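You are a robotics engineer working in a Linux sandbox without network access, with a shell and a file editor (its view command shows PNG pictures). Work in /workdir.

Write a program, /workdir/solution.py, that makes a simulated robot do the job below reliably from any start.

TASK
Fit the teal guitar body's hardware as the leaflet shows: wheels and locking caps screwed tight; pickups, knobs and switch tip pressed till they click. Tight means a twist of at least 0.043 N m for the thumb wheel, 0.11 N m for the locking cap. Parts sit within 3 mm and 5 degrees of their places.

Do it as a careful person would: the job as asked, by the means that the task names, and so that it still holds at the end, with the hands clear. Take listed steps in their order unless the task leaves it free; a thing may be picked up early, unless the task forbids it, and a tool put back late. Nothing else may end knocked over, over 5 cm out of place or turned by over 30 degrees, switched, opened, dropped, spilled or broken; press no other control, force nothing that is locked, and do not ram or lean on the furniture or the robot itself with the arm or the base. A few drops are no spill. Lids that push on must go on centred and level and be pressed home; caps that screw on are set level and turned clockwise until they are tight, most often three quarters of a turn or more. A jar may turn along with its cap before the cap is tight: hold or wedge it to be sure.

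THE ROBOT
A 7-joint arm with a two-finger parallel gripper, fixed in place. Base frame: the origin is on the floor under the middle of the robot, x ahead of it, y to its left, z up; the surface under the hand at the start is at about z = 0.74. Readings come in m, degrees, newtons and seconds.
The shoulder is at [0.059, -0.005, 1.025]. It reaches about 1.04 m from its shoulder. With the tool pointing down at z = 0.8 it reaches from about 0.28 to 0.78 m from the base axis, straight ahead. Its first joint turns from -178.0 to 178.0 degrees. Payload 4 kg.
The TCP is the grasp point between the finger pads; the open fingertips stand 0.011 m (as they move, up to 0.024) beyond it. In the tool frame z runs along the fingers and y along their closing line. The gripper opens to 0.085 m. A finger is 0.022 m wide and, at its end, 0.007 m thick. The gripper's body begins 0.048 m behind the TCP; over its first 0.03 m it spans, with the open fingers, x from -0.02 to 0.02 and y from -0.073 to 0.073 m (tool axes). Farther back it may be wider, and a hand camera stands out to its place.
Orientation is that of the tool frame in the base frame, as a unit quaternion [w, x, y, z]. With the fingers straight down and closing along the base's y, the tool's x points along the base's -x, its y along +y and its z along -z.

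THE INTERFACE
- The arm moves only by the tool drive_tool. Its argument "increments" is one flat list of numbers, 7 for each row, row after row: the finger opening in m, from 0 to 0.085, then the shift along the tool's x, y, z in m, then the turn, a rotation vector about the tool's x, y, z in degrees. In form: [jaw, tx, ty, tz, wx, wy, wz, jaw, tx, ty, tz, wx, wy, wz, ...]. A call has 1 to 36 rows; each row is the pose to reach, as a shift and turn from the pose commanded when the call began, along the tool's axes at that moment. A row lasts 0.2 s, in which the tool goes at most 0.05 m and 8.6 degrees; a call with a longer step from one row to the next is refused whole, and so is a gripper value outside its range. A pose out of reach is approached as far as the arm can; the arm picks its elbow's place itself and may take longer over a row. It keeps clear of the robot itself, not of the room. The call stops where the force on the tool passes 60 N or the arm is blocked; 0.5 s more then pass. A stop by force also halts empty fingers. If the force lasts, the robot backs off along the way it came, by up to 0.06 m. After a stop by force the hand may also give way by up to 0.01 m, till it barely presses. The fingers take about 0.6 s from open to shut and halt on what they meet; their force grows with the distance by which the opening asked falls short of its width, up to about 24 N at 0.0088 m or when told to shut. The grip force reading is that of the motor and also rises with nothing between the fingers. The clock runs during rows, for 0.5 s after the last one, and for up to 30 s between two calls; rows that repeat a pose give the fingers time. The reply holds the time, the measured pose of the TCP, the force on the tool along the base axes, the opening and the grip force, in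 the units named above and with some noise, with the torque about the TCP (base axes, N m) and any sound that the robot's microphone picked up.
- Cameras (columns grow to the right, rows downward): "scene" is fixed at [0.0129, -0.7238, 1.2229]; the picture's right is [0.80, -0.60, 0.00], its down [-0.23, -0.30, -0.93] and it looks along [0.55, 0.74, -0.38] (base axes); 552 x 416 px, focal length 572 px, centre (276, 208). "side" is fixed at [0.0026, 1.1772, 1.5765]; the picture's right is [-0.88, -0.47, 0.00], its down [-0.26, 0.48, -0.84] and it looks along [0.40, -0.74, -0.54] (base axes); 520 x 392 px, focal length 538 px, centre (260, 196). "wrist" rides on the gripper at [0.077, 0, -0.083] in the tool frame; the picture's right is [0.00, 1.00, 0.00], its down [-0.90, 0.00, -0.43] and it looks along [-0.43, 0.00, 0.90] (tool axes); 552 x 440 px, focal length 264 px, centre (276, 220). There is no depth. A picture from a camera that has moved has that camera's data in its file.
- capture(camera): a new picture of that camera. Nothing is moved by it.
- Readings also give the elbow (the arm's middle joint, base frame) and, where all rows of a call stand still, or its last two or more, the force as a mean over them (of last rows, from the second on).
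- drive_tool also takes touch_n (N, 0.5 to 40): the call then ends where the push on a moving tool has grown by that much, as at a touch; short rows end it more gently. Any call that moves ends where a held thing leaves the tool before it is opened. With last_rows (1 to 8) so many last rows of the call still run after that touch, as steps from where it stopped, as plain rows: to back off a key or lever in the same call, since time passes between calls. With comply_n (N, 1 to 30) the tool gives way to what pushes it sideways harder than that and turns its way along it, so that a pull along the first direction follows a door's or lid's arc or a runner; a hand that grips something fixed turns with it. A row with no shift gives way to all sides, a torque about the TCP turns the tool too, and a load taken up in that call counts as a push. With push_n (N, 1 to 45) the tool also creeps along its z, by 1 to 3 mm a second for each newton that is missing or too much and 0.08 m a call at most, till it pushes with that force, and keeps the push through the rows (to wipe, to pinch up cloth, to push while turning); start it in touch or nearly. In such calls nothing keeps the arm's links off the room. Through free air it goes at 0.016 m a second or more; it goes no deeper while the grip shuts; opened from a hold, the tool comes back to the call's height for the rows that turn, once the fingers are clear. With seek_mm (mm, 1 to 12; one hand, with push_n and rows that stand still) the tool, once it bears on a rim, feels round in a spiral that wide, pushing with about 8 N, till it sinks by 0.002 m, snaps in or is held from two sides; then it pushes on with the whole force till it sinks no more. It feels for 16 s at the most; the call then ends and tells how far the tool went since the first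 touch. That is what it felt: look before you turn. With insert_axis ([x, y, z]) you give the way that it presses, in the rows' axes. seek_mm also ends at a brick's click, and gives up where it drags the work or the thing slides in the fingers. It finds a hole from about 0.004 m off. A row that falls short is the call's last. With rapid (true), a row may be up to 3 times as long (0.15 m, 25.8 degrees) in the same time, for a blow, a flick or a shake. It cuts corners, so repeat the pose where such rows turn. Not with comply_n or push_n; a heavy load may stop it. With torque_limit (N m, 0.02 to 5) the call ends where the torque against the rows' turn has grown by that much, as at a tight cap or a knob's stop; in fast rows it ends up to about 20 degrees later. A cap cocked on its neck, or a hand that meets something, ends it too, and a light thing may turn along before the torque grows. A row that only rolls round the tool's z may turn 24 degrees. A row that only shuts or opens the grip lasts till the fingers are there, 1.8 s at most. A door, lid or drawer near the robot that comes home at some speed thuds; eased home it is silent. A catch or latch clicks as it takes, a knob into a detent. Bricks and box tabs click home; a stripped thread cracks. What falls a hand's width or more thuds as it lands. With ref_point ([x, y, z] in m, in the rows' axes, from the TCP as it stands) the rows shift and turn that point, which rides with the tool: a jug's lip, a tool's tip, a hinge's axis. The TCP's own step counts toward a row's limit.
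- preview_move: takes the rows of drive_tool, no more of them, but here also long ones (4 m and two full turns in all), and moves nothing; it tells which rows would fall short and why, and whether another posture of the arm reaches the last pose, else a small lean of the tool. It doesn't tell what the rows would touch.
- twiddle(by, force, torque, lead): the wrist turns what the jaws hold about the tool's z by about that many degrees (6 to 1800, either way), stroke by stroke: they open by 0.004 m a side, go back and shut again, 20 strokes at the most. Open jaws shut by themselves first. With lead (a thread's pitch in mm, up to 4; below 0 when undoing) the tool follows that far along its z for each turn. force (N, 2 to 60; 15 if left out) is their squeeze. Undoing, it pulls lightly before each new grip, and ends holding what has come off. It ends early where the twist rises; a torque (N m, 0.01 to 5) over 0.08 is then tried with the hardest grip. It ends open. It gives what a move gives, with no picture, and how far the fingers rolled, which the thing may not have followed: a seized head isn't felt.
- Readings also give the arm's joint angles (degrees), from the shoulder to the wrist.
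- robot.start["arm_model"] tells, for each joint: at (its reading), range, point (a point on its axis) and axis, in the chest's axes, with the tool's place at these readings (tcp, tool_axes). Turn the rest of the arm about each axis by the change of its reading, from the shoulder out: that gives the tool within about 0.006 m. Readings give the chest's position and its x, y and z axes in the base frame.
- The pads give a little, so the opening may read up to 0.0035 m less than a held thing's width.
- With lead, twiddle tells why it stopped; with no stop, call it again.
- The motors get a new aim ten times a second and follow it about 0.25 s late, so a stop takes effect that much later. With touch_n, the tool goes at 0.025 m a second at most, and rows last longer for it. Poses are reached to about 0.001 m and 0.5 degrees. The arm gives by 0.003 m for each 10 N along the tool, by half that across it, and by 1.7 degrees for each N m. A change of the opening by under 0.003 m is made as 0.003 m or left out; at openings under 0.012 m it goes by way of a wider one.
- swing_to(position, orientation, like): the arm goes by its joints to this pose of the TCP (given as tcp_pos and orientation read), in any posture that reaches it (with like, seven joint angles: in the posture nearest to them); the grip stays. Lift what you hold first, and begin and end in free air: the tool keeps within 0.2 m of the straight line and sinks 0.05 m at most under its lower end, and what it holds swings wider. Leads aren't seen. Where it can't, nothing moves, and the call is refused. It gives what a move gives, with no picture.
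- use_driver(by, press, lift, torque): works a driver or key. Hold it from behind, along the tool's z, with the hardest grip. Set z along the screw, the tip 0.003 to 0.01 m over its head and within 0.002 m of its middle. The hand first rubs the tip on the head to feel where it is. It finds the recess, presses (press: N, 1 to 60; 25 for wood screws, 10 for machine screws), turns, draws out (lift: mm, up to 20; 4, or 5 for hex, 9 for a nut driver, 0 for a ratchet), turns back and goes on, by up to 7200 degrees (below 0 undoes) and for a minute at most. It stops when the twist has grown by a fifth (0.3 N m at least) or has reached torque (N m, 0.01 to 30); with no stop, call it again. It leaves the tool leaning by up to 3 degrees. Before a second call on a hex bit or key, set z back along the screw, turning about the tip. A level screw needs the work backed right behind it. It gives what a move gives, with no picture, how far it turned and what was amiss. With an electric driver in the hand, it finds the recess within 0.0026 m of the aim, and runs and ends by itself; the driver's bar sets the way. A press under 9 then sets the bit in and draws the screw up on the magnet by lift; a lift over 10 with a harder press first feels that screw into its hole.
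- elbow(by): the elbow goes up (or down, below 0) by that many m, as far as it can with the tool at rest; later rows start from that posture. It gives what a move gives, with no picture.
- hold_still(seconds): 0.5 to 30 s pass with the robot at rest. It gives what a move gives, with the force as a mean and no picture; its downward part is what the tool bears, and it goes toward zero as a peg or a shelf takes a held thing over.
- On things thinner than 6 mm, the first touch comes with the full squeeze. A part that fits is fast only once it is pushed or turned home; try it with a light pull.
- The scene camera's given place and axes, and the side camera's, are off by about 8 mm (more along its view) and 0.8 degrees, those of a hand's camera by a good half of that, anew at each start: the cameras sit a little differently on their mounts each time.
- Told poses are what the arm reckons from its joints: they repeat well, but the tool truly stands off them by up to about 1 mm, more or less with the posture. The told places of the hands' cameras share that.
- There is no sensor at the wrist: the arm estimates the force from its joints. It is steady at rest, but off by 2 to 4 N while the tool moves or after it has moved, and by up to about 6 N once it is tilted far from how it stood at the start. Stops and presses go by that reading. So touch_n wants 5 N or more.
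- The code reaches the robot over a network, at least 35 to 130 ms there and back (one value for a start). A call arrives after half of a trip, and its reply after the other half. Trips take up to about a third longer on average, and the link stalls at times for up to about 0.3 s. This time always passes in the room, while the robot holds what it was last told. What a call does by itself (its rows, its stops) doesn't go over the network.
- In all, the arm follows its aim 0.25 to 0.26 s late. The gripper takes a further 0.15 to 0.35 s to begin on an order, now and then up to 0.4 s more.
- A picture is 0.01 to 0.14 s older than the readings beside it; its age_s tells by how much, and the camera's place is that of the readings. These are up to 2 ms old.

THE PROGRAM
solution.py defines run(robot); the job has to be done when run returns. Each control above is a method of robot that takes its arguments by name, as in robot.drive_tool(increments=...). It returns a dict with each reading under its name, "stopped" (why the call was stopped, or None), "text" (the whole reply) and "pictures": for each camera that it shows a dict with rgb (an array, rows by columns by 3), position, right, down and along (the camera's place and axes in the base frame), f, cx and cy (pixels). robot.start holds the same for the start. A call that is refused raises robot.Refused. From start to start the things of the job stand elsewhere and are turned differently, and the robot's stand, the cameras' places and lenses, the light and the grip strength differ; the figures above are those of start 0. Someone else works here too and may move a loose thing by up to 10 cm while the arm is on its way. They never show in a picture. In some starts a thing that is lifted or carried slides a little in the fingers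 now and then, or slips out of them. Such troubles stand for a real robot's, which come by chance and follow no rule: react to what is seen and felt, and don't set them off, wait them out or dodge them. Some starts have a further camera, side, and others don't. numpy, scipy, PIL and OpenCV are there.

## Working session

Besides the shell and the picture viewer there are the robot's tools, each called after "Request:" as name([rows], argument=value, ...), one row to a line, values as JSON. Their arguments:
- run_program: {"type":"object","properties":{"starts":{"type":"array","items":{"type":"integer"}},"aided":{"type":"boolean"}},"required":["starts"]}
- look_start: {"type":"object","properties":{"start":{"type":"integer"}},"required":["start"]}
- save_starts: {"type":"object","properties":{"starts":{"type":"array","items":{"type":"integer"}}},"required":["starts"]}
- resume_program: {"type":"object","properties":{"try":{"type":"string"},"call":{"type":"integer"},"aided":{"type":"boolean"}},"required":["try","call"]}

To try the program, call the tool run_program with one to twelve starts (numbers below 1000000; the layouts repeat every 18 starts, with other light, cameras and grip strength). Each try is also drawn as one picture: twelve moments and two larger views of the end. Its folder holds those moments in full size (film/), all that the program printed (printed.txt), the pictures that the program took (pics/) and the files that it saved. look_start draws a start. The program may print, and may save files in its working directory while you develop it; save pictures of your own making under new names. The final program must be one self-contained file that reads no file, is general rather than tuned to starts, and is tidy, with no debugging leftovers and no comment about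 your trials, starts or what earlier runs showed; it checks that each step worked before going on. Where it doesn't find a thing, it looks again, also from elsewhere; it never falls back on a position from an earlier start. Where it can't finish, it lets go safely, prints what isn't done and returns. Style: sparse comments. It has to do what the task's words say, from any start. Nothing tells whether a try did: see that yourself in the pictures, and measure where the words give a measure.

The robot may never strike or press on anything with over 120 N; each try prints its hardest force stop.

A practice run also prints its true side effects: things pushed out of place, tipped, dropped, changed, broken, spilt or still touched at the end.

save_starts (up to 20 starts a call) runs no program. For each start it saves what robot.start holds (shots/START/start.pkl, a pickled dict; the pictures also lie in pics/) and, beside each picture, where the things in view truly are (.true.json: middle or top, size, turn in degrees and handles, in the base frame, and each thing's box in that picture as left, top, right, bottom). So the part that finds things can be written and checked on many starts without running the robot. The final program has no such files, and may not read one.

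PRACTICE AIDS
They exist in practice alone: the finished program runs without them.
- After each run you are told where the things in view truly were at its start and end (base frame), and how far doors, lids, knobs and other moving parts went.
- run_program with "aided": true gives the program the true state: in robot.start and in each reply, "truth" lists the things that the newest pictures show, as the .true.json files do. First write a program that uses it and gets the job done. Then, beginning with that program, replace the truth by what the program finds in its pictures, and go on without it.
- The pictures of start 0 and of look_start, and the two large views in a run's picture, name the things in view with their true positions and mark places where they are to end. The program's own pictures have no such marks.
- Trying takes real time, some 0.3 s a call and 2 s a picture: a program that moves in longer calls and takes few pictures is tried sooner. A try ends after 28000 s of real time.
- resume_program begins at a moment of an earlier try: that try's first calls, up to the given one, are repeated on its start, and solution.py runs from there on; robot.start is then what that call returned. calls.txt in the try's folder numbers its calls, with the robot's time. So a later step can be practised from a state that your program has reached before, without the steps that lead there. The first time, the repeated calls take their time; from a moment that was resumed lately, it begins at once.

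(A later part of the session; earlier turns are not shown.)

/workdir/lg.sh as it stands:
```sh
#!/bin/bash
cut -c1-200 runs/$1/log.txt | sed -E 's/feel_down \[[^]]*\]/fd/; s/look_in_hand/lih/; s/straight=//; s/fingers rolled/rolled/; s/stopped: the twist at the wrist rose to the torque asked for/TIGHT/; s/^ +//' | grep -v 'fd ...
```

View /workdir/v/a.png

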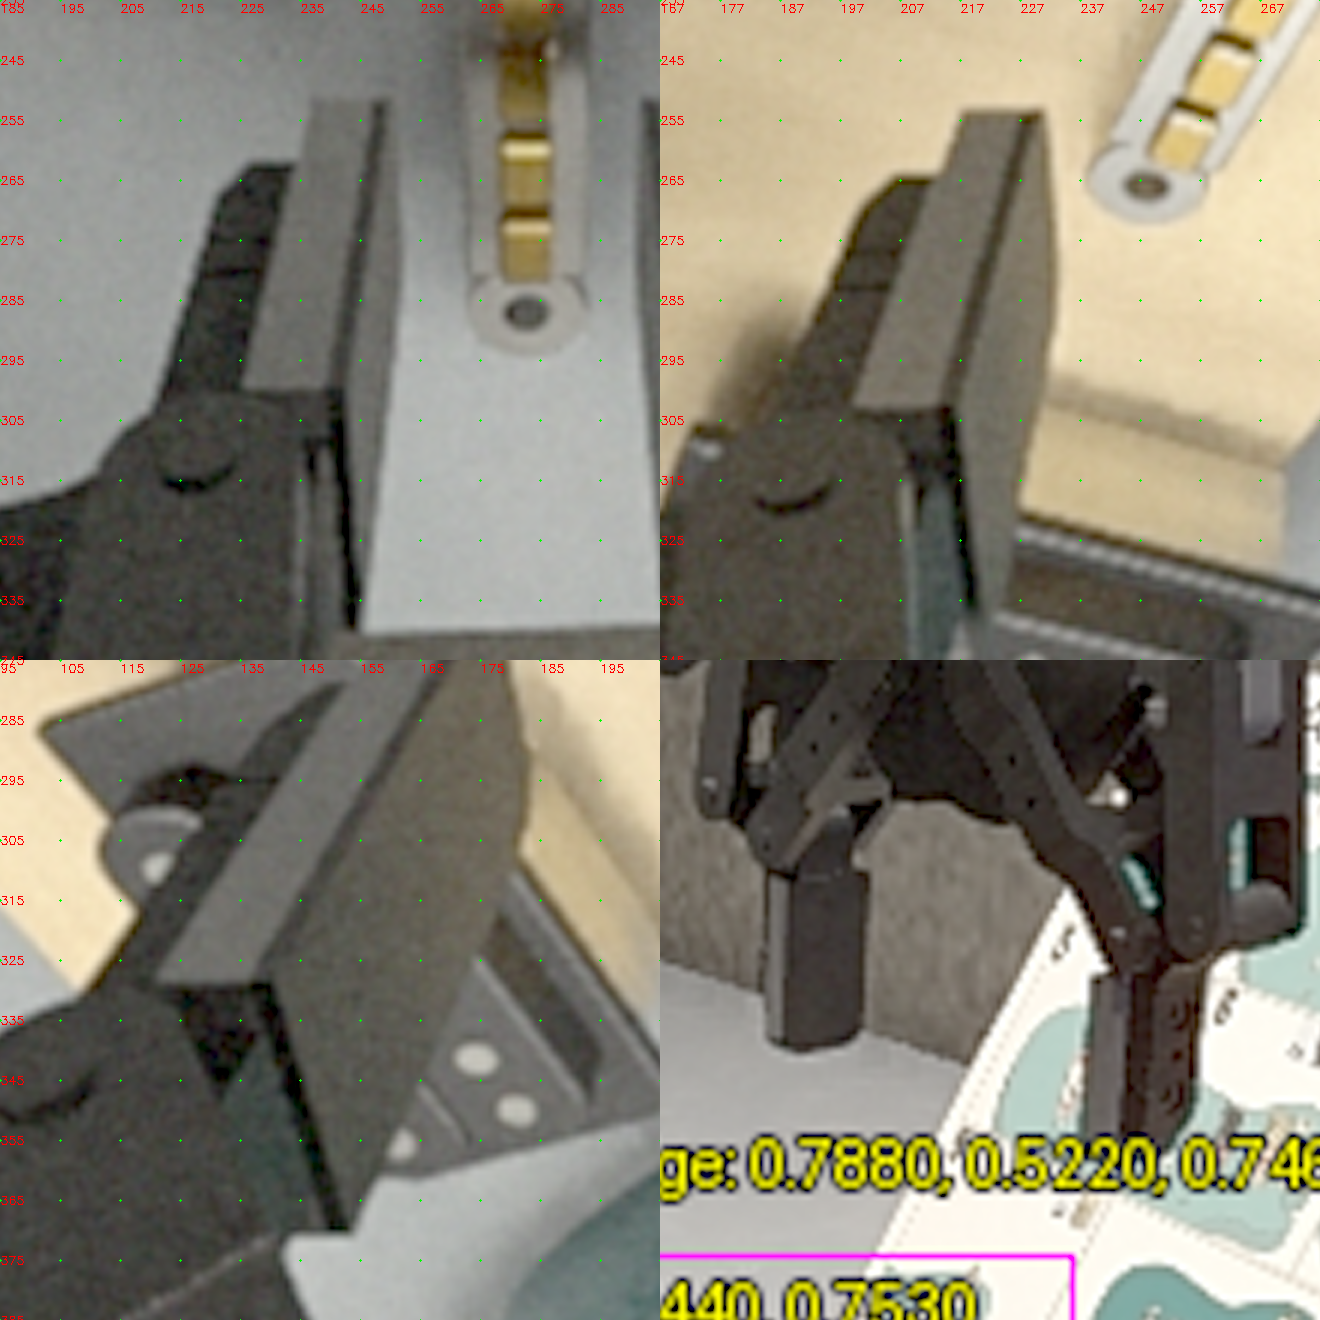

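```bash
cd /workdir && ./lg.sh 017_start59 > /tmp/l59.txt; grep -n " fit " /tmp/l59.txt; n=$(grep -n "fit \[tone knob -134" /tmp/l59.txt | head -1 | cut -d: -f1); sed -n "$n,+75p" /tmp/l59.txt | cut -c1-200
```

```text
18:c258 p85 fit [thumb wheel -48,37]
40:c315 p92 fit [thumb wheel -48,-37]
65:c448 p126 fit [saddle bridge -48,0]
75:c477 p133 fit [stop tailpiece -96,0]
92:c521 p140 fit [locking cap -96,41]
106:c557 p147 fit [locking cap -96,-41]
119:c591 p154 fit [black pickup 0,0]
128:c619 p161 fit [cream pickup 92,0]
139:c647 p168 fit [volume knob -38,-90]
300:c1139 p203 fit [volume knob -70,-130]
355:c1305 p217 fit [tone knob -100,-87]
439:c1558 p238 fit [tone knob -134,-121]
c1558 p238 fit [tone knob -134,-121]
c1558 p238 fetch tone knob
c1558 p238 rise  -> None 
c1560 p238 pick <tone knob [0.3265, 0.4131, 0.7509] T27 s0.74> G(False tilt12 yaw74 jaw0.039 off[-0.3, 0.0, 21.9]) -> True w0.0249 j[57.0, 50.0, -10.0, 86.0, 20.0, 55.0, -2.0]
c1566 p239 put_down 
c1567 p239 fd -> 0.0045 
c1570 p239 look_at [0.3395, 0.4781, 0.7465] -> (<tone knob [0.3393, 0.4774, 0.7461] T0 s0.78>) 
c1582 p243 pick <tone knob [0.3393, 0.4774, 0.7461] T0 s0.78> G(True tilt0 yaw61 jaw0.039 off[0.0, 0.0, 19.9]) -> True w0.0249 j[52.0, 52.0, -14.0, 82.0, 15.0, 48.0, -10.0]
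c1588 p244 set_on [tone knob -134,-121]
c1588 p244 lih  -> (V 0.0001 0.6201) 
c1591 p245 lih  -> (V -0.0002 0.6530) 
body True 0.68 [1.7 0.2 1.3]
c1594 p246 fd -> 0.0081 tool xy [-0.   0.6] h 9.6 F[0.3, 1.0, 2.4]
c1597 p246 fd -> 0.0079 tool xy [-0.1 -0.5] h 9.4 F[0.7, -1.3, 1.7]
c1600 p246 fd -> 0.0079 tool xy [ 1.2 -0.5] h 9.4 F[-0.7, -1.5, 1.8]
c1603 p246 fd -> 0.0075 tool xy [-1.7  0.3] h 9.0 F[-1.5, -0.3, 1.7]
c1606 p246 fd -> 0.0080 tool xy [ 1.3 -0.1] h 9.5 F[-0.5, -0.4, 1.8]
c1609 p246 fd -> 0.0074 tool xy [-1.4 -0.1] h 8.9 F[-1.3, -1.2, 1.5]
c1612 p246 fd -> 0.0080 tool xy [1.4 1.2] h 9.5 F[-1.0, -0.7, -0.2]
c1615 p246 fd -> 0.0080 tool xy [0.4 0.1] h 9.5 F[-0.9, -1.6, 0.8]
c1618 p246 fd -> 0.0079 tool xy [-0.1  0.6] h 9.4 F[0.0, -0.3, 0.9]
c1621 p246 fd -> 0.0077 tool xy [-1.1 -1.2] h 9.2 F[-0.1, -2.6, 0.4]
c1624 p246 fd -> 0.0079 tool xy [ 0.3 -1.7] h 9.4 F[0.3, -1.8, 1.1]
c1627 p246 fd -> 0.0080 tool xy [-0.9  2. ] h 9.5 F[0.8, -1.1, 1.1]
c1630 p246 fd -> 0.0080 tool xy [-1.3  0.5] h 9.5 F[-1.9, 0.2, 1.4]
c1633 p246 fd -> 0.0079 tool xy [0.9 0.6] h 9.4 F[0.7, -0.6, 0.7]
c1636 p246 fd -> 0.0079 tool xy [ 0.6 -0.1] h 9.4 F[-1.5, -0.7, -0.1]
c1639 p246 fd -> 0.0078 tool xy [0.3 1. ] h 9.3 F[-0.1, -1.5, 0.1]
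c1642 p246 fd -> 0.0078 tool xy [2.  0.5] h 9.3 F[0.3, -1.9, 2.2]
c1645 p246 fd -> 0.0080 tool xy [-0.9 -0.6] h 9.5 F[-0.3, -1.5, 3.0]
c1648 p246 fd -> 0.0077 tool xy [ 1.4 -0.7] h 9.2 F[-0.9, -2.5, 0.0]
c1651 p246 fd -> 0.0067 tool xy [-1.9 -0.9] h 8.2 F[-0.3, -2.9, 1.0]
c1654 p246 fd -> 0.0078 tool xy [ 0.3 -1.6] h 9.3 F[-0.7, -1.1, 0.6]
c1657 p246 fd -> 0.0079 tool xy [2.3 0.1] h 9.4 F[-1.1, -2.1, -0.9]
c1660 p246 fd -> 0.0080 tool xy [-0.6  0.5] h 9.5 F[0.1, -1.5, -0.2]
c1663 p246 fd -> 0.0079 tool xy [0.2 1.7] h 9.4 F[0.6, -0.9, 1.7]
c1665 p246 put_down 
c1666 p246 fd -> 0.0041 
c1669 p246 fetch tone knob
c1669 p246 look_at [0.3564, 0.4689, 0.7461] -> (<tone knob [0.3567, 0.4688, 0.7461] T0 s0.80>) 
c1685 p251 fd 0.0040 7 -> -0.0012 
c1681 p250 pick <tone knob [0.3567, 0.4688, 0.7461] T0 s0.80> G(True tilt0 yaw59 jaw0.039 off[0.0, 0.0, 19.9]) -> True w0.0249 j[50.0, 52.0, -13.0, 82.0, 14.0, 48.0, -10.0]
c1687 p251 set_on [tone knob -134,-121]
c1687 p251 lih  -> (V 0.0002 0.7380) 
c1690 p252 lih  -> (V 0.0001 0.7076) 
body True 0.52 [0.2 0.2 0. ]
c1693 p253 fd -> 0.0082 tool xy [0.5 0.4] h 9.7 F[0.6, 0.4, 0.4]
c1696 p253 fd -> 0.0082 tool xy [-0.5 -0. ] h 9.7 F[0.8, -1.4, 1.2]
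c1699 p253 fd -> 0.0081 tool xy [ 0.6 -0.3] h 9.6 F[-0.2, -2.2, 1.7]
c1702 p253 fd -> 0.0083 tool xy [-1.1 -0.1] h 9.8 F[-0.8, -0.9, 1.3]
c1705 p253 fd -> 0.0082 tool xy [2.  0.9] h 9.7 F[0.3, -0.6, 1.1]
c1708 p253 fd -> 0.0081 tool xy [-0.8  0.8] h 9.6 F[0.5, -2.0, 3.6]
c1711 p253 fd -> 0.0082 tool xy [ 1.  -0.6] h 9.7 F[1.1, -3.4, 1.8]
c1714 p253 fd -> 0.0081 tool xy [-0.8 -1.5] h 9.6 F[1.1, -2.2, 1.2]
c1717 p253 fd -> 0.0083 tool xy [1.  0.3] h 9.8 F[-0.4, -1.4, 1.6]
c1720 p253 fd -> 0.0082 tool xy [-0.8 -0.1] h 9.7 F[0.5, -0.6, -0.3]
c1723 p253 fd -> 0.0081 tool xy [ 2.2 -1. ] h 9.6 F[0.2, -1.0, 0.0]
c1726 p253 fd -> 0.0068 tool xy [-3.1 -0.4] h 8.3 F[0.6, -0.8, 1.5]
c1729 p253 fd -> 0.0082 tool xy [-1.2 -0.2] h 9.7 F[-0.2, -0.5, 1.2]
c1732 p253 fd -> 0.0081 tool xy [0.2 0.9] h 9.6 F[-0.2, -1.0, 2.8]
c1735 p253 fd -> 0.0081 tool xy [ 0.9 -0.5] h 9.6 F[-0.2, -1.2, 1.3]
c1738 p253 fd -> 0.0074 tool xy [-1.9 -0.5] h 8.9 F[-0.6, -0.9, 0.1]
c1741 p253 fd -> 0.0081 tool xy [ 2.4 -0.7] h 9.6 F[0.0, -1.8, 1.7]
c1744 p253 fd -> 0.0082 tool xy [0.7 1.5] h 9.7 F[0.8, -2.5, 1.0]
c1747 p253 fd -> 0.0080 tool xy [1.8 0.2] h 9.5 F[0.2, -0.6, 0.7]
c1750 p253 fd -> 0.0082 tool xy [ 0.4 -1.4] h 9.7 F[-0.1, -0.7, 0.7]
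c1753 p253 fd -> 0.0079 tool xy [-1.8  0.3] h 9.4 F[0.6, -0.9, 0.8]
c1756 p253 fd -> 0.0076 tool xy [-1.6 -1. ] h 9.1 F[1.7, 0.4, 0.1]
c1759 p253 fd -> 0.0082 tool xy [-0.2  1.9] h 9.7 F[-0.7, -1.6, 1.0]
c1762 p253 fd -> 0.0081 tool xy [-0.4  1.1] h 9.6 F[-1.5, -1.4, 2.7]
c1764 p253 put_down 
c1765 p253 fd -> 0.0043 
c1768 p253 fetch tone knob
c1768 p253 look_at [0.3572, 0.4686, 0.7463] -> (<tone knob [0.3573, 0.4683, 0.7461] T0 s0.77>) 
c1780 p257 pick <tone knob [0.3573, 0.4683, 0.7461] T0 s0.77> G(True tilt0 yaw58 jaw0.039 off[0.0, 0.0, 19.9]) -> True w0.0249 j[50.0, 52.0, -13.0, 82.0, 14.0, 48.0, -10.0]
c1786 p258 set_on [tone knob -134,-121]
```

```bash
cd /workdir && sed -n 1,4p /tmp/l59.txt | cut -c1-200; sed -n 18,146p /tmp/l59.txt | grep -v "twiddle\|fetch\|rise\|screw\|set_on" | cut -c1-170; echo ....; sed -n 147,438p /tmp/l59.txt | grep -v "h 9\.[2-9]\|fetch\|set_on\|put_down\|look_at\|rise"| cut -c1-150; cat t_dev.py
```

```text
c0 p0 search _
c0 p0 rise  -> None 
body True 0.94 [ 1.5  0.1 -2.8]
c0 p0 map_table  -> None (None, '[0.4657, 0.0338, 0.7805]', [4.0, -6.9, 15.4, 1.9, -4.2, 4.1])
c258 p85 fit [thumb wheel -48,37]
c260 p85 pick <thumb wheel [0.6252, 0.2798, 0.7432] T0 s0.90> G(True tilt0 yaw27 jaw0.035 off[0.0, 0.0, 21.5]) -> True w0.0207 j[21.0, 60.0, -11.0, 61.0, 12.0, 60.0, -6.0
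c266 p86 lih  -> (V -0.0000 0.7407) 
c269 p87 lih  -> (V -0.0003 0.8235) 
body True 0.86 [0.8 1.4 1.4]
c272 p88 fd -> 0.0175 tool xy [0.1 0.1] h 19.2 F[-1.0, -0.1, 2.0]
c275 p88 fd -> 0.0168 tool xy [-0.5  0.6] h 18.5 F[-0.8, -1.5, 0.5]
c278 p88 fd -> 0.0181 tool xy [ 1.4 -0. ] h 19.8 F[-0.4, 0.9, 1.9]
c281 p88 fd -> 0.0168 tool xy [-1.2 -0.3] h 18.5 F[-0.6, -0.4, 1.5]
c284 p88 fd -> 0.0180 tool xy [ 0.2 -1.4] h 19.7 F[-0.2, 1.0, 3.7]
c287 p88 fd -> 0.0180 tool xy [ 0.9 -0.8] h 19.7 F[0.7, -0.7, 2.2]
c290 p88 fd -> 0.0180 tool xy [0.6 0.6] h 19.7 F[0.0, 0.2, 1.6]
c293 p88 fd -> 0.0020 tool xy [-1.5  0.4] h 3.7 F[0.1, 0.9, 1.7]
body True 0.88 [-0.5 -1.2 -1.1]
c303 p88 height_on [thumb wheel -48,37] -> 0.0027 (0.8109 [-0.1, 0.1, 0.4] 0.5694)
c315 p92 fit [thumb wheel -48,-37]
c315 p92 pick <thumb wheel [0.4807, 0.3734, 0.7523] T0 s0.81> G(True tilt0 yaw36 jaw0.035 off[0.0, 0.0, 21.5]) -> False w0.0356 j[41.0, 48.0, -0.0, 79.0, 0.0, 53.0, -6.0]
c318 p93 look_at [0.4807, 0.3734, 0.7523] -> () 
c330 p97 search _ [0.4807, 0.3734, 0.7523]
c330 p97 map_table  -> None (None, '[0.466, 0.0339, 0.7809]', [4.0, -6.9, 15.4, 1.9, -4.2, 4.1])
c387 p115 look_at [0.387, 0.331, 0.751] 0.0000 -> (<thumb wheel [0.3929, 0.3317, 0.7519] T0 s0.81>) 
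c399 p119 pick <thumb wheel [0.3929, 0.3317, 0.7519] T0 s0.81> G(True tilt0 yaw47 jaw0.035 off[0.0, 0.0, 21.5]) -> True w0.0204 j[42.0, 42.0, -5.0, 101.0, 6.0, 36.0, -3.0
c405 p120 lih  -> (V 0.0001 0.6913) 
c408 p121 lih  -> (V 0.0001 0.7325) 
body True 0.57 [0.2 0.8 1. ]
c411 p122 fd -> 0.0161 tool xy [-0.8  0.5] h 17.8 F[-1.0, 0.3, 0.8]
c414 p122 fd -> 0.0177 tool xy [ 0.7 -0.7] h 19.4 F[-0.8, 0.6, 1.1]
c417 p122 fd -> 0.0171 tool xy [-0.1  0.8] h 18.8 F[-1.1, 1.1, 1.5]
c420 p122 fd -> 0.0169 tool xy [-0.1 -0.7] h 18.6 F[-0.8, 0.0, 1.9]
c423 p122 fd -> 0.0182 tool xy [1.2 0.4] h 19.9 F[-0.3, -2.1, 1.5]
c426 p122 fd -> 0.0019 tool xy [-1.6 -0.2] h 3.6 F[-0.1, 0.6, 1.0]
body True 0.8 [-0.8 -0.6 -1.4]
c436 p122 height_on [thumb wheel -48,-37] -> 0.0027 (0.8647 [-0.4, -0.2, 0.4] 0.9455)
c448 p126 fit [saddle bridge -48,0]
c450 p126 pick <saddle bridge [0.508, 0.2983, 0.7549] T0 s0.71> G(True tilt0 yaw-37 jaw0.028 off[0.0, 0.0, 19.9]) -> True w0.014 j[36.0, 48.0, 4.0, 86.0, -4.0, 46.0, -67.
c456 p127 lih  -> (V 0.0001 0.6007) 
c459 p128 lih  -> (V -0.0001 0.7161) 
body True 0.67 [0.7 0.1 1.4]
c462 p129 fd -> 0.0021 tool xy [ 0.3 -0.3] h 9.6 F[-0.9, -0.2, 4.2]
c465 p129 height_on [saddle bridge -48,0] -> 0.0110 (0.7923 [0.4, -0.3, 0.5] 0.0667)
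c477 p133 fit [stop tailpiece -96,0]
c483 p134 fd 0.0040 7 -> 0.0010 
c479 p133 pick <stop tailpiece [0.363, -0.2531, 0.7538] T0 s0.76> G(True tilt0 yaw-82 jaw0.032 off[0.0, 0.0, 20.7]) -> True w0.0179 j[-28.0, 37.0, 17.0, 117.0, -21.0, 29.
c485 p134 lih  -> (V 0.0002 0.6482) 
c488 p135 lih  -> (V -0.0006 0.6741) 
body True 0.57 [ 0.9 -1.   1.2]
c491 p136 fd -> 0.0195 tool xy [ 0.2 -1. ] h 20.7 F[-0.9, 3.2, -0.4]
c494 p136 fd -> 0.0217 tool xy [-0.4  1.1] h 22.9 F[-0.2, 0.7, 1.2]
c497 p136 fd -> 0.0200 tool xy [ 0.4 -0.7] h 21.2 F[0.1, -0.2, 2.0]
c500 p136 fd -> 0.0207 tool xy [-0.6  0.1] h 21.9 F[-0.1, 2.2, 0.2]
c503 p136 fd -> 0.0214 tool xy [0.9 0.3] h 22.6 F[0.4, 0.6, -0.3]
c506 p136 fd -> 0.0123 tool xy [-0.7 -1.1] h 13.5 F[1.6, 2.4, 0.2]
body True 0.9 [-0.6  1.  -1.5]
c509 p136 height_on [stop tailpiece -96,0] -> 0.0046 (0.7035 [-0.2, -0.9, 0.4] 0.3155)
c521 p140 fit [locking cap -96,41]
c523 p140 pick <locking cap [0.6514, -0.2325, 0.746] T0 s0.86> G(True tilt0 yaw-27 jaw0.032 off[0.0, 0.0, 20.1]) -> True w0.0176 j[-18.0, 60.0, 9.0, 60.0, -9.0, 60.0, -0.
c529 p141 lih  -> (V -0.0002 0.6283) 
c532 p142 lih  -> (V -0.0004 0.7171) 
body True 0.56 [ 0.2 -0.4  1.4]
c535 p143 fd -> 0.0019 tool xy [ 0.4 -0.4] h 18.2 F[-0.4, 1.2, 2.5]
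c545 p143 height_on [locking cap -96,41] -> 0.0164 (0.7585 [-0.3, -0.1, 0.2] 0.4027)
c557 p147 fit [locking cap -96,-41]
c557 p147 pick <locking cap [0.4839, -0.3159, 0.7549] T0 s0.78> G(True tilt0 yaw-75 jaw0.032 off[0.0, 0.0, 20.1]) -> True w0.0176 j[-23.0, 49.0, 24.0, 89.0, -24.0, 47.0, 
c563 p148 lih  -> (V -0.0003 0.7672) 
c566 p149 lih  -> (V -0.0014 0.7970) 
body True 0.49 [-0.  -0.1  1. ]
c569 p150 fd -> 0.0018 tool xy [-0.3 -0.7] h 18.1 F[0.6, 0.1, 1.2]
c579 p150 height_on [locking cap -96,-41] -> 0.0162 (0.7732 [-0.1, -0.1, 0.0] 0.5916)
c591 p154 fit [black pickup 0,0]
c591 p154 pick <black pickup [0.4422, 0.4969, 0.7552] T0 s0.69> G(True tilt0 yaw88 jaw0.05 off[0.0, 0.0, 31.1]) -> True w0.0356 j[46.0, 58.0, -14.0, 62.0, 14.0, 61.0, 28.
c597 p155 lih  -> (V -0.0003 0.6414) 
c600 p156 lih  -> (V 0.0006 0.5971) 
c603 p157 fd -> 0.0020 tool xy [-1.   0.2] h -17.0 F[1.6, -1.2, 2.0]
! drive_tool 26 [0.4647, 0.034, 0.8102] 0.0356 [-5.1, -2.5, 25.2] ['heard: snap']
c607 p157 height_on [black pickup 0,0] -> -0.0165 (0.6533 [-0.4, -0.1, 0.5] 0.3358)
c619 p161 fit [cream pickup 92,0]
c619 p161 pick <cream pickup [0.5091, -0.2416, 0.7638] T0 s0.69> G(True tilt0 yaw0 jaw0.05 off[0.0, 0.0, 31.1]) -> True w0.0356 j[-14.0, 45.0, 23.0, 93.0, -22.0, 47.0, 47
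c625 p162 lih  -> (V -0.0008 0.6659) 
c628 p163 lih  -> (V -0.0005 0.6580) 
body True 0.59 [ 0.  -0.2  1.4]
c631 p164 fd -> 0.0019 tool xy [0.1 0.1] h -17.1 F[0.3, -1.4, 3.2]
! drive_tool 26 [0.4606, -0.0581, 0.8099] 0.0356 [-6.2, 2.2, 25.5] ['heard: snap']
body True 0.84 [-0.  -0.5 -1.7]
c635 p164 height_on [cream pickup 92,0] -> -0.0167 (0.6715 [-0.4, 0.2, 0.3] 0.5336)
c647 p168 fit [volume knob -38,-90]
c649 p168 pick <volume knob [0.6276, -0.3292, 0.7461] T0 s0.85> G(True tilt0 yaw-44 jaw0.039 off[0.0, 0.0, 19.9]) -> True w0.0249 j[-25.0, 63.0, 13.0, 54.0, -13.0, 64.0, 
c655 p169 lih  -> (V 0.0000 0.8128) 
c658 p170 lih  -> (V -0.0007 0.7134) 
body True 0.86 [2.  0.4 1.8]
....
c661 p171 fd -> 0.0072 tool xy [-0.1 -0.4] h 8.7 F[-1.5, -0.2, -0.8]
c667 p171 fd -> 0.0071 tool xy [-0.2  0. ] h 8.6 F[0.9, -0.4, 1.9]
c673 p171 fd -> 0.0060 tool xy [-1.8 -0.9] h 7.5 F[0.1, -1.2, 1.0]
c676 p171 fd -> 0.0070 tool xy [-1.1  0.5] h 8.5 F[0.2, -1.0, 0.8]
c679 p171 fd -> 0.0075 tool xy [ 0.7 -0.8] h 9.0 F[0.0, -0.2, 1.1]
c682 p171 fd -> 0.0076 tool xy [0.5 0.4] h 9.1 F[0.4, -1.2, -0.2]
c685 p171 fd -> 0.0057 tool xy [-1.4 -0.9] h 7.2 F[0.3, 0.1, 0.5]
c691 p171 fd -> 0.0066 tool xy [-0.5 -0.9] h 8.1 F[-0.9, -1.7, -0.6]
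c697 p171 fd -> 0.0069 tool xy [-1.6  0.3] h 8.4 F[-1.4, 0.1, 2.0]
c700 p171 fd -> 0.0075 tool xy [ 2.2 -0.4] h 9.0 F[0.9, -1.0, -0.1]
c709 p171 fd -> 0.0076 tool xy [ 1.2 -1.2] h 9.1 F[-2.7, -1.4, 0.5]
c712 p171 fd -> 0.0066 tool xy [-0.4 -1.3] h 8.1 F[0.1, -0.7, 0.7]
c715 p171 fd -> 0.0076 tool xy [0.4 1.2] h 9.1 F[-1.5, -0.8, 0.6]
c718 p171 fd -> 0.0075 tool xy [-2.1  1.8] h 9.0 F[0.5, -0.6, 0.5]
c724 p171 fd -> 0.0075 tool xy [1.8 1. ] h 9.0 F[-1.0, -0.2, 0.6]
c730 p171 fd -> 0.0075 tool xy [ 1.  -0.4] h 9.0 F[-0.3, -0.6, 0.5]
c733 p171 fd -> 0.0036 
c748 p175 pick <volume knob [0.6356, 0.289, 0.7463] T0 s0.82> G(True tilt0 yaw31 jaw0.039 off[0.0, 0.0, 19.9]) -> True w0.0249 j[26.0, 61.0, -2.0, 58.
c754 p176 lih  -> (V 0.0002 0.6794) 
c757 p177 lih  -> (V 0.0006 0.7678) 
c763 p178 fd -> 0.0076 tool xy [-1.   0.3] h 9.0 F[0.3, -0.8, 0.0]
c766 p178 fd -> 0.0072 tool xy [-0.6 -1.3] h 8.7 F[0.8, -0.8, 1.1]
c772 p178 fd -> 0.0075 tool xy [-0.4 -0.5] h 9.0 F[0.3, -0.3, 0.1]
c781 p178 fd -> 0.0067 tool xy [-2.4 -0.6] h 8.2 F[-0.4, 0.3, 0.7]
c796 p178 fd -> 0.0066 tool xy [-1.8 -0.3] h 8.1 F[0.5, -1.9, 0.6]
c805 p178 fd -> 0.0074 tool xy [-2.2  0.5] h 8.9 F[-0.3, -1.3, -0.4]
c823 p178 fd -> 0.0060 tool xy [-1.6 -1.2] h 7.5 F[-1.1, -2.0, 1.0]
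c829 p178 fd -> 0.0068 tool xy [-1.4 -0.4] h 8.3 F[0.0, -2.2, -0.4]
c832 p178 fd -> 0.0041 
c847 p182 pick <volume knob [0.6357, 0.2889, 0.7462] T0 s0.83> G(True tilt0 yaw34 jaw0.039 off[0.0, 0.0, 19.9]) -> True w0.0249 j[26.0, 61.0, -1.0, 58
c853 p183 lih  -> (V -0.0000 0.7882) 
c856 p184 lih  -> (V 0.0007 0.7613) 
c871 p185 fd -> 0.0075 tool xy [-1.2  0.2] h 9.0 F[1.2, -3.1, 1.3]
c877 p185 fd -> 0.0059 tool xy [-2.4 -1. ] h 7.4 F[1.2, -0.5, -0.1]
c892 p185 fd -> 0.0065 tool xy [-1.4 -1.2] h 8.0 F[-0.2, -1.1, 0.4]
c898 p185 fd -> 0.0070 tool xy [-2.  -0.2] h 8.5 F[-0.3, -0.9, 0.4]
c904 p185 fd -> 0.0074 tool xy [-1.7  0.8] h 8.9 F[1.7, -0.6, -1.8]
c922 p185 fd -> 0.0069 tool xy [-2.  -1.7] h 8.4 F[0.1, 0.0, 0.3]
c931 p185 fd -> 0.0041 
c946 p189 pick <volume knob [0.6356, 0.2892, 0.7462] T0 s0.81> G(True tilt0 yaw23 jaw0.039 off[0.0, 0.0, 19.9]) -> True w0.0249 j[28.0, 61.0, 3.0, 58.
c952 p190 lih  -> (V -0.0003 0.7429) 
c955 p191 lih  -> (V 0.0000 0.7450) 
c970 p192 fd -> 0.0061 tool xy [-2.3 -0.4] h 7.6 F[0.1, -1.6, -0.3]
c976 p192 fd -> 0.0064 tool xy [-2.2 -0.4] h 7.9 F[1.5, -1.3, -0.5]
c982 p192 fd -> 0.0066 tool xy [-2.2 -0.3] h 8.1 F[0.6, 0.7, 0.7]
c988 p192 fd -> 0.0065 tool xy [-1.8 -0.2] h 8.0 F[-0.2, -1.3, 0.6]
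c997 p192 fd -> 0.0069 tool xy [-1.7  0.2] h 8.4 F[0.0, -2.4, 1.1]
c1018 p192 fd -> 0.0068 tool xy [-1.1 -0.9] h 8.3 F[0.7, -1.7, 0.1]
c1027 p192 fd -> 0.0066 tool xy [-2.1  0.1] h 8.1 F[0.2, 0.9, 0.6]
c1030 p192 fd -> 0.0042 
c1045 p196 pick <volume knob [0.6369, 0.2888, 0.7464] T0 s0.81> G(True tilt0 yaw29 jaw0.039 off[0.0, 0.0, 19.9]) -> True w0.0249 j[28.0, 61.0, 4.0, 57
c1051 p197 lih  -> (V 0.0002 0.8120) 
c1054 p198 lih  -> (V 0.0007 0.7396) 
c1057 p199 fd -> 0.0085 tool xy [0.5 0.4] h 10.0 F[0.0, -1.0, 1.0]
c1063 p199 fd -> 0.0069 tool xy [-1.6 -0.1] h 8.4 F[-1.1, -2.8, 0.4]
c1069 p199 fd -> 0.0075 tool xy [-1.3  0.6] h 9.0 F[0.4, 0.4, -0.5]
c1078 p199 fd -> 0.0085 tool xy [0.3 1.1] h 10.0 F[0.2, -1.2, -0.8]
c1081 p199 fd -> 0.0085 tool xy [1.1 0.4] h 10.0 F[0.0, -0.8, 1.2]
c1090 p199 fd -> 0.0070 tool xy [-1.5 -1.3] h 8.5 F[0.1, -2.3, 0.2]
c1093 p199 fd -> 0.0085 tool xy [ 2.1 -1.3] h 10.0 F[-1.4, -1.0, 1.0]
c1099 p199 fd -> 0.0074 tool xy [-1.2 -0. ] h 8.9 F[0.4, -1.0, 0.8]
c1111 p199 fd -> 0.0085 tool xy [ 2.4 -0.4] h 10.0 F[-0.3, -0.5, 0.5]
c1117 p199 fd -> 0.0067 tool xy [-1.6 -1.6] h 8.2 F[0.8, 1.5, -0.2]
c1123 p199 fd -> 0.0012 tool xy [-2.2 -0.6] h 2.7 F[-1.6, -2.0, 1.8]
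! drive_tool 18 [0.3769, 0.0767, 0.8096] 0.0249 [-3.1, -1.2, 16.7] ['heard: snap']
c1127 p199 height_on [volume knob -38,-90] -> 0.0017 (0.7159 [-1.2, -0.7, -1.4] 0.1390)
c1139 p203 fit [volume knob -70,-130]
c1139 p203 pick <volume knob [0.3904, -0.4041, 0.7459] T0 s0.80> G(True tilt0 yaw-45 jaw0.039 off[0.0, 0.0, 19.9]) -> True w0.0249 j[-32.0, 51.0, 31.0
c1145 p204 lih  -> (V 0.0002 0.8232) 
c1148 p205 lih  -> (V -0.0003 0.7998) 
c1151 p206 fd -> 0.0072 tool xy [-0.2  0.1] h 8.7 F[0.2, -1.1, 0.5]
c1157 p206 fd -> 0.0064 tool xy [-0.4 -0.8] h 7.9 F[1.6, -1.3, -1.4]
c1163 p206 fd -> 0.0066 tool xy [ 0.4 -1.2] h 8.1 F[-0.2, -1.0, 0.1]
c1169 p206 fd -> 0.0074 tool xy [ 0.4 -0.5] h 8.9 F[0.9, -0.6, -0.2]
c1172 p206 fd -> 0.0070 tool xy [-0.9 -0.3] h 8.5 F[0.4, -0.8, 0.3]
c1178 p206 fd -> 0.0068 tool xy [-0.6 -0.4] h 8.3 F[0.1, -0.8, -0.8]
c1184 p206 fd -> 0.0072 tool xy [-1.3 -0.4] h 8.7 F[1.5, -2.0, 1.2]
c1187 p206 fd -> 0.0074 tool xy [0.4 0. ] h 8.9 F[0.7, -0.8, 1.3]
c1193 p206 fd -> 0.0076 tool xy [ 0.9 -0.8] h 9.1 F[-1.0, 0.1, 0.1]
c1196 p206 fd -> 0.0076 tool xy [-1.3  0.1] h 9.1 F[0.5, -1.6, 0.2]
c1202 p206 fd -> 0.0074 tool xy [-1.5 -0.7] h 8.9 F[1.3, 0.7, 1.4]
c1208 p206 fd -> 0.0067 tool xy [-0.8 -1.6] h 8.2 F[0.6, -0.3, -0.4]
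c1220 p206 fd -> 0.0074 tool xy [-1.3 -0.4] h 8.9 F[0.8, 0.3, 1.0]
c1223 p206 fd -> 0.0044 
c1238 p210 pick <volume knob [0.6354, 0.2874, 0.7464] T0 s0.78> G(True tilt0 yaw27 jaw0.039 off[0.0, 0.0, 19.9]) -> True w0.0249 j[33.0, 62.0, 17.0, 5
c1244 p211 lih  -> (V 0.0004 0.7272) 
c1247 p212 lih  -> (V 0.0006 0.7375) 
c1253 p213 fd -> 0.0064 tool xy [-1.1 -0.8] h 7.9 F[-0.1, -0.3, -1.2]
c1256 p213 fd -> 0.0073 tool xy [-0.5 -0.6] h 8.8 F[0.2, -1.7, 1.2]
c1259 p213 fd -> 0.0085 tool xy [ 2.1 -0. ] h 10.0 F[0.2, 0.1, -0.4]
c1262 p213 fd -> 0.0074 tool xy [ 0.4 -0.7] h 8.9 F[0.2, -1.8, 0.4]
c1289 p213 fd -> 0.0007 tool xy [-0.7 -1.8] h 2.2 F[0.5, -0.7, 1.1]
! drive_tool 18 [0.3384, 0.1107, 0.8096] 0.0249 [-2.1, -3.9, 14.5] ['heard: snap']
body True 0.86 [-1.2  0.8 -1.9]
c1293 p213 height_on [volume knob -70,-130] -> 0.0029 (0.7365 [0.1, -0.1, -0.2] 0.4087)
c1305 p217 fit [tone knob -100,-87]
c1305 p217 pick <tone knob [0.4065, 0.3963, 0.7547] T0 s0.76> G(True tilt0 yaw49 jaw0.039 off[0.0, 0.0, 19.9]) -> True w0.0244 j[53.0, 47.0, 8.0, 89.0
c1311 p218 lih  -> (V 0.0000 0.7320) 
c1314 p219 lih  -> (V 0.0006 0.6596) 
body True 0.86 [ 2.5 -0.6  1.9]
c1320 p220 fd -> 0.0071 tool xy [-0.9 -0.8] h 8.6 F[-0.1, -1.1, -0.7]
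c1326 p220 fd -> 0.0075 tool xy [-1.  0.] h 9.0 F[1.1, -0.1, 0.9]
c1332 p220 fd -> 0.0076 tool xy [-0.5  1.1] h 9.1 F[0.2, -0.9, 0.2]
c1347 p220 fd -> 0.0076 tool xy [1.2 0. ] h 9.1 F[1.2, -1.2, 0.1]
c1353 p220 fd -> 0.0063 tool xy [-2.1 -1. ] h 7.8 F[0.4, -0.9, 0.3]
c1359 p220 fd -> 0.0066 tool xy [-2.2 -0.7] h 8.1 F[0.1, -0.7, 1.8]
c1365 p220 fd -> 0.0069 tool xy [-0.6 -1.6] h 8.4 F[-0.1, -0.3, 0.3]
c1368 p220 fd -> 0.0071 tool xy [-1.4 -0.1] h 8.6 F[-1.0, 0.6, 0.6]
c1371 p220 fd -> 0.0076 tool xy [ 0.7 -1.1] h 9.1 F[0.5, -1.4, -0.8]
c1380 p220 fd -> 0.0070 tool xy [-1.3 -0.5] h 8.5 F[0.9, -2.0, 2.7]
c1389 p220 fd -> 0.0038 
c1404 p224 pick <tone knob [0.6357, 0.2887, 0.7461] T0 s0.83> G(True tilt0 yaw30 jaw0.039 off[0.0, 0.0, 19.9]) -> True w0.0249 j[33.0, 62.0, 15.0, 58.
c1410 p225 lih  -> (V 0.0002 0.6981) 
c1413 p226 lih  -> (V -0.0002 0.7643) 
c1419 p227 fd -> 0.0067 tool xy [-1.4 -0.9] h 8.2 F[1.6, -1.1, 0.6]
c1425 p227 fd -> 0.0068 tool xy [-1.3 -0.4] h 8.3 F[0.5, -1.6, -0.5]
c1431 p227 fd -> 0.0069 tool xy [-0.4 -1.4] h 8.4 F[0.0, -0.8, 0.7]
c1437 p227 fd -> 0.0074 tool xy [-0.6 -0.5] h 8.9 F[1.7, -1.1, 1.3]
c1455 p227 fd -> 0.0076 tool xy [-0.9  0. ] h 9.1 F[0.7, -1.8, 1.3]
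c1461 p227 fd -> 0.0069 tool xy [-2.1 -0.2] h 8.4 F[1.5, -2.0, 2.2]
c1488 p227 fd -> 0.0039 
c1503 p231 pick <tone knob [0.6368, 0.2887, 0.7464] T0 s0.81> G(True tilt0 yaw24 jaw0.039 off[0.0, 0.0, 19.9]) -> True w0.0244 j[34.0, 62.0, 18.0, 58.
c1509 p232 lih  -> (V 0.0003 0.7054) 
c1512 p233 lih  -> (V -0.0001 0.7242) 
c1518 p234 fd -> 0.0085 tool xy [ 0.7 -0.6] h 10.0 F[2.1, -1.1, 0.7]
c1524 p234 fd -> 0.0071 tool xy [-1.3 -0.3] h 8.6 F[-1.4, -0.7, 0.3]
c1527 p234 fd -> 0.0085 tool xy [1.6 0.2] h 10.0 F[0.0, -1.4, -1.3]
c1533 p234 fd -> 0.0072 tool xy [-0.4 -0.6] h 8.7 F[0.1, -1.3, 1.8]
c1542 p234 fd -> 0.0010 tool xy [-1.8 -1.3] h 2.5 F[0.9, -0.9, 2.8]
! drive_tool 18 [0.3836, 0.1388, 0.8094] 0.0244 [-1.6, -2.5, 15.2] ['heard: snap']
body True 0.87 [-1.7  0.2 -1.3]
c1546 p234 height_on [tone knob -100,-87] -> 0.0024 (0.8080 [-0.3, -0.4, -0.7] 0.5460)
# ---- development logging only
import pickle,traceback,time as _time
LOG=open('log.txt','w')
def log(*a): print(*a,file=LOG,flush=True)
def fmt(v,n=3):
    if isinstance(v,Part): return f"<{v.kind} {v.p.round(4).tolist()} T{v.tilt:.0f} s{v.score:.2f}>"
    if isinstance(v,Seat): return f"[{v.kind} {v.x},{v.y}]"
    if isinstance(v,Grasp): return f"G(straight={v.straight} tilt{angle_between(v.R[:,2],-UP):.0f} yaw{heading(v.R[:,0]):.0f} jaw{v.jaw} off{(v.offset*1e3).round(1).tolist()})"
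    if isinstance(v,View): return 'V'
    if isinstance(v,np.ndarray): return str(v.round(4).tolist()) if v.size<4 else 'A'
    if isinstance(v,(list,tuple)): return '('+' '.join(fmt(x) for x in v[:6])+')'
    if isinstance(v,(float,np.floating)): return f"{v:.4f}"
    return str(v) if isinstance(v,(int,str,bool,np.bool_,type(None))) else '_'
class Spy:
    def __init__(s,r): s.r=r; s.start=r.start; s.Refused=r.Refused; s.n=0; s.pics=0; s.t=0; s.truth=[]; s.F=None
    def __getattr__(s,n):
        def f(**k):
            d=getattr(s.r,n)(**k); s.n+=1
            if n=='capture': s.pics+=1; s.truth=d.get('truth',[])
            else:
                s.t=d['time']; ex=[l[:75] for l in d['text'].split('\n') if l.startswith(('heard','stopped','fingers rolled','row','fell'))]
                if n=='twiddle' or 'push_n' in k or any('changed by as much' not in l for l in ex): log('      !',n,k.get('push_n',''),d['tcp_pos'],d['grip_width'],d['wrist_force'],ex)
            return d
        return f
DEPTH=[0]
def trace(cls,name,extra=None):
    g=getattr(cls,name)
    def f(self,*a,**k):
        r=self.robot; head=f"{'  '*DEPTH[0]}c{r.n} p{r.pics} {name} {' '.join(fmt(x) for x in a)}"; DEPTH[0]+=1
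        if name in ('fit','fetch','set_on','put_down','search','screw','recover','press_on_top'): log(head); head=None
        try: out=g(self,*a,**k)
        except Exception as e: log(f"{'  '*DEPTH[0]}{name} RAISED {type(e).__name__} {e}"); raise
        finally: DEPTH[0]-=1
        if head: log(head,'->',fmt(out),extra(self,*a) if extra else '')
        return out
    setattr(cls,name,f)
def state(s): pickle.dump(dict(mount=s.mount,body=(s.body.p,s.body.R),parts=[(p.kind,p.p,p.R,p.seat and SEATS.index(p.seat)) for p in s.parts],table={k:(v.astype(np.float32) if v.dtype==float else v) for k,v in vars(s.table).items()}),open(f'state{s.robot.n}.pkl','wb'))
def rel(s,*a):
    if not s.held: return ''
    d=(s.held_pose()[0]-s.body.p)@s.body.R*1e3; q=min(SEATS,key=lambda q:norm(d[:2]-(q.x,q.y))); o=s.body.R@(d-(q.x,q.y,0))@s.arm.R
    return f"tool xy {o[:2].round(1)} h {d[2]-s.held.shape.height*500:.1f} F{s.arm.reply['wrist_force']}" if norm(o[:2])<6 else ''
for n in ('fit','fetch','set_on','put_down','search','screw','recover','press_on_top','look_at','look_in_hand','rise'): trace(Fitter,n)
trace(Fitter,'pick',lambda s,*a:f"w{s.arm.width} j{np.round(s.arm.joints).tolist()}"); trace(Fitter,'feel_down',rel)
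trace(Fitter,'height_on',lambda s,*a:fmt(getattr(s,'fitinfo',None)))
trace(Fitter,'map_table',lambda s:(state(s),fmt(s.body.p),(s.mount*1e3).round(1).tolist()))
_fit=Fitter.fit
def fit2(s,seat):
    if DEV.get('states'): state(s)
    _fit(s,seat)
Fitter.fit=fit2
SH=[1]; _bf=Body.fit
def bf(*a):
    SH[0]=_bf(*a); return SH[0]
Body.fit=bf
_mb=Fitter.measure_body
def mb(s,v,*a):
    p=s.body.p; ok=_mb(s,v,*a)
    if not ok or norm(s.body.p-p)>.0015 or SH[0]<.6: log('      body',ok,round(SH[0],2),((s.body.p-p)*1e3).round(1))
    return ok
Fitter.measure_body=mb
DEV={'states':True}
_run=run
def run(robot):
    spy=Spy(robot); t=_time.time()
    try: _run(spy)
    except Exception: log(traceback.format_exc()); print(traceback.format_exc()[-400:])
    log('END',spy.n,spy.pics,spy.t,round(_time.time()-t))
```

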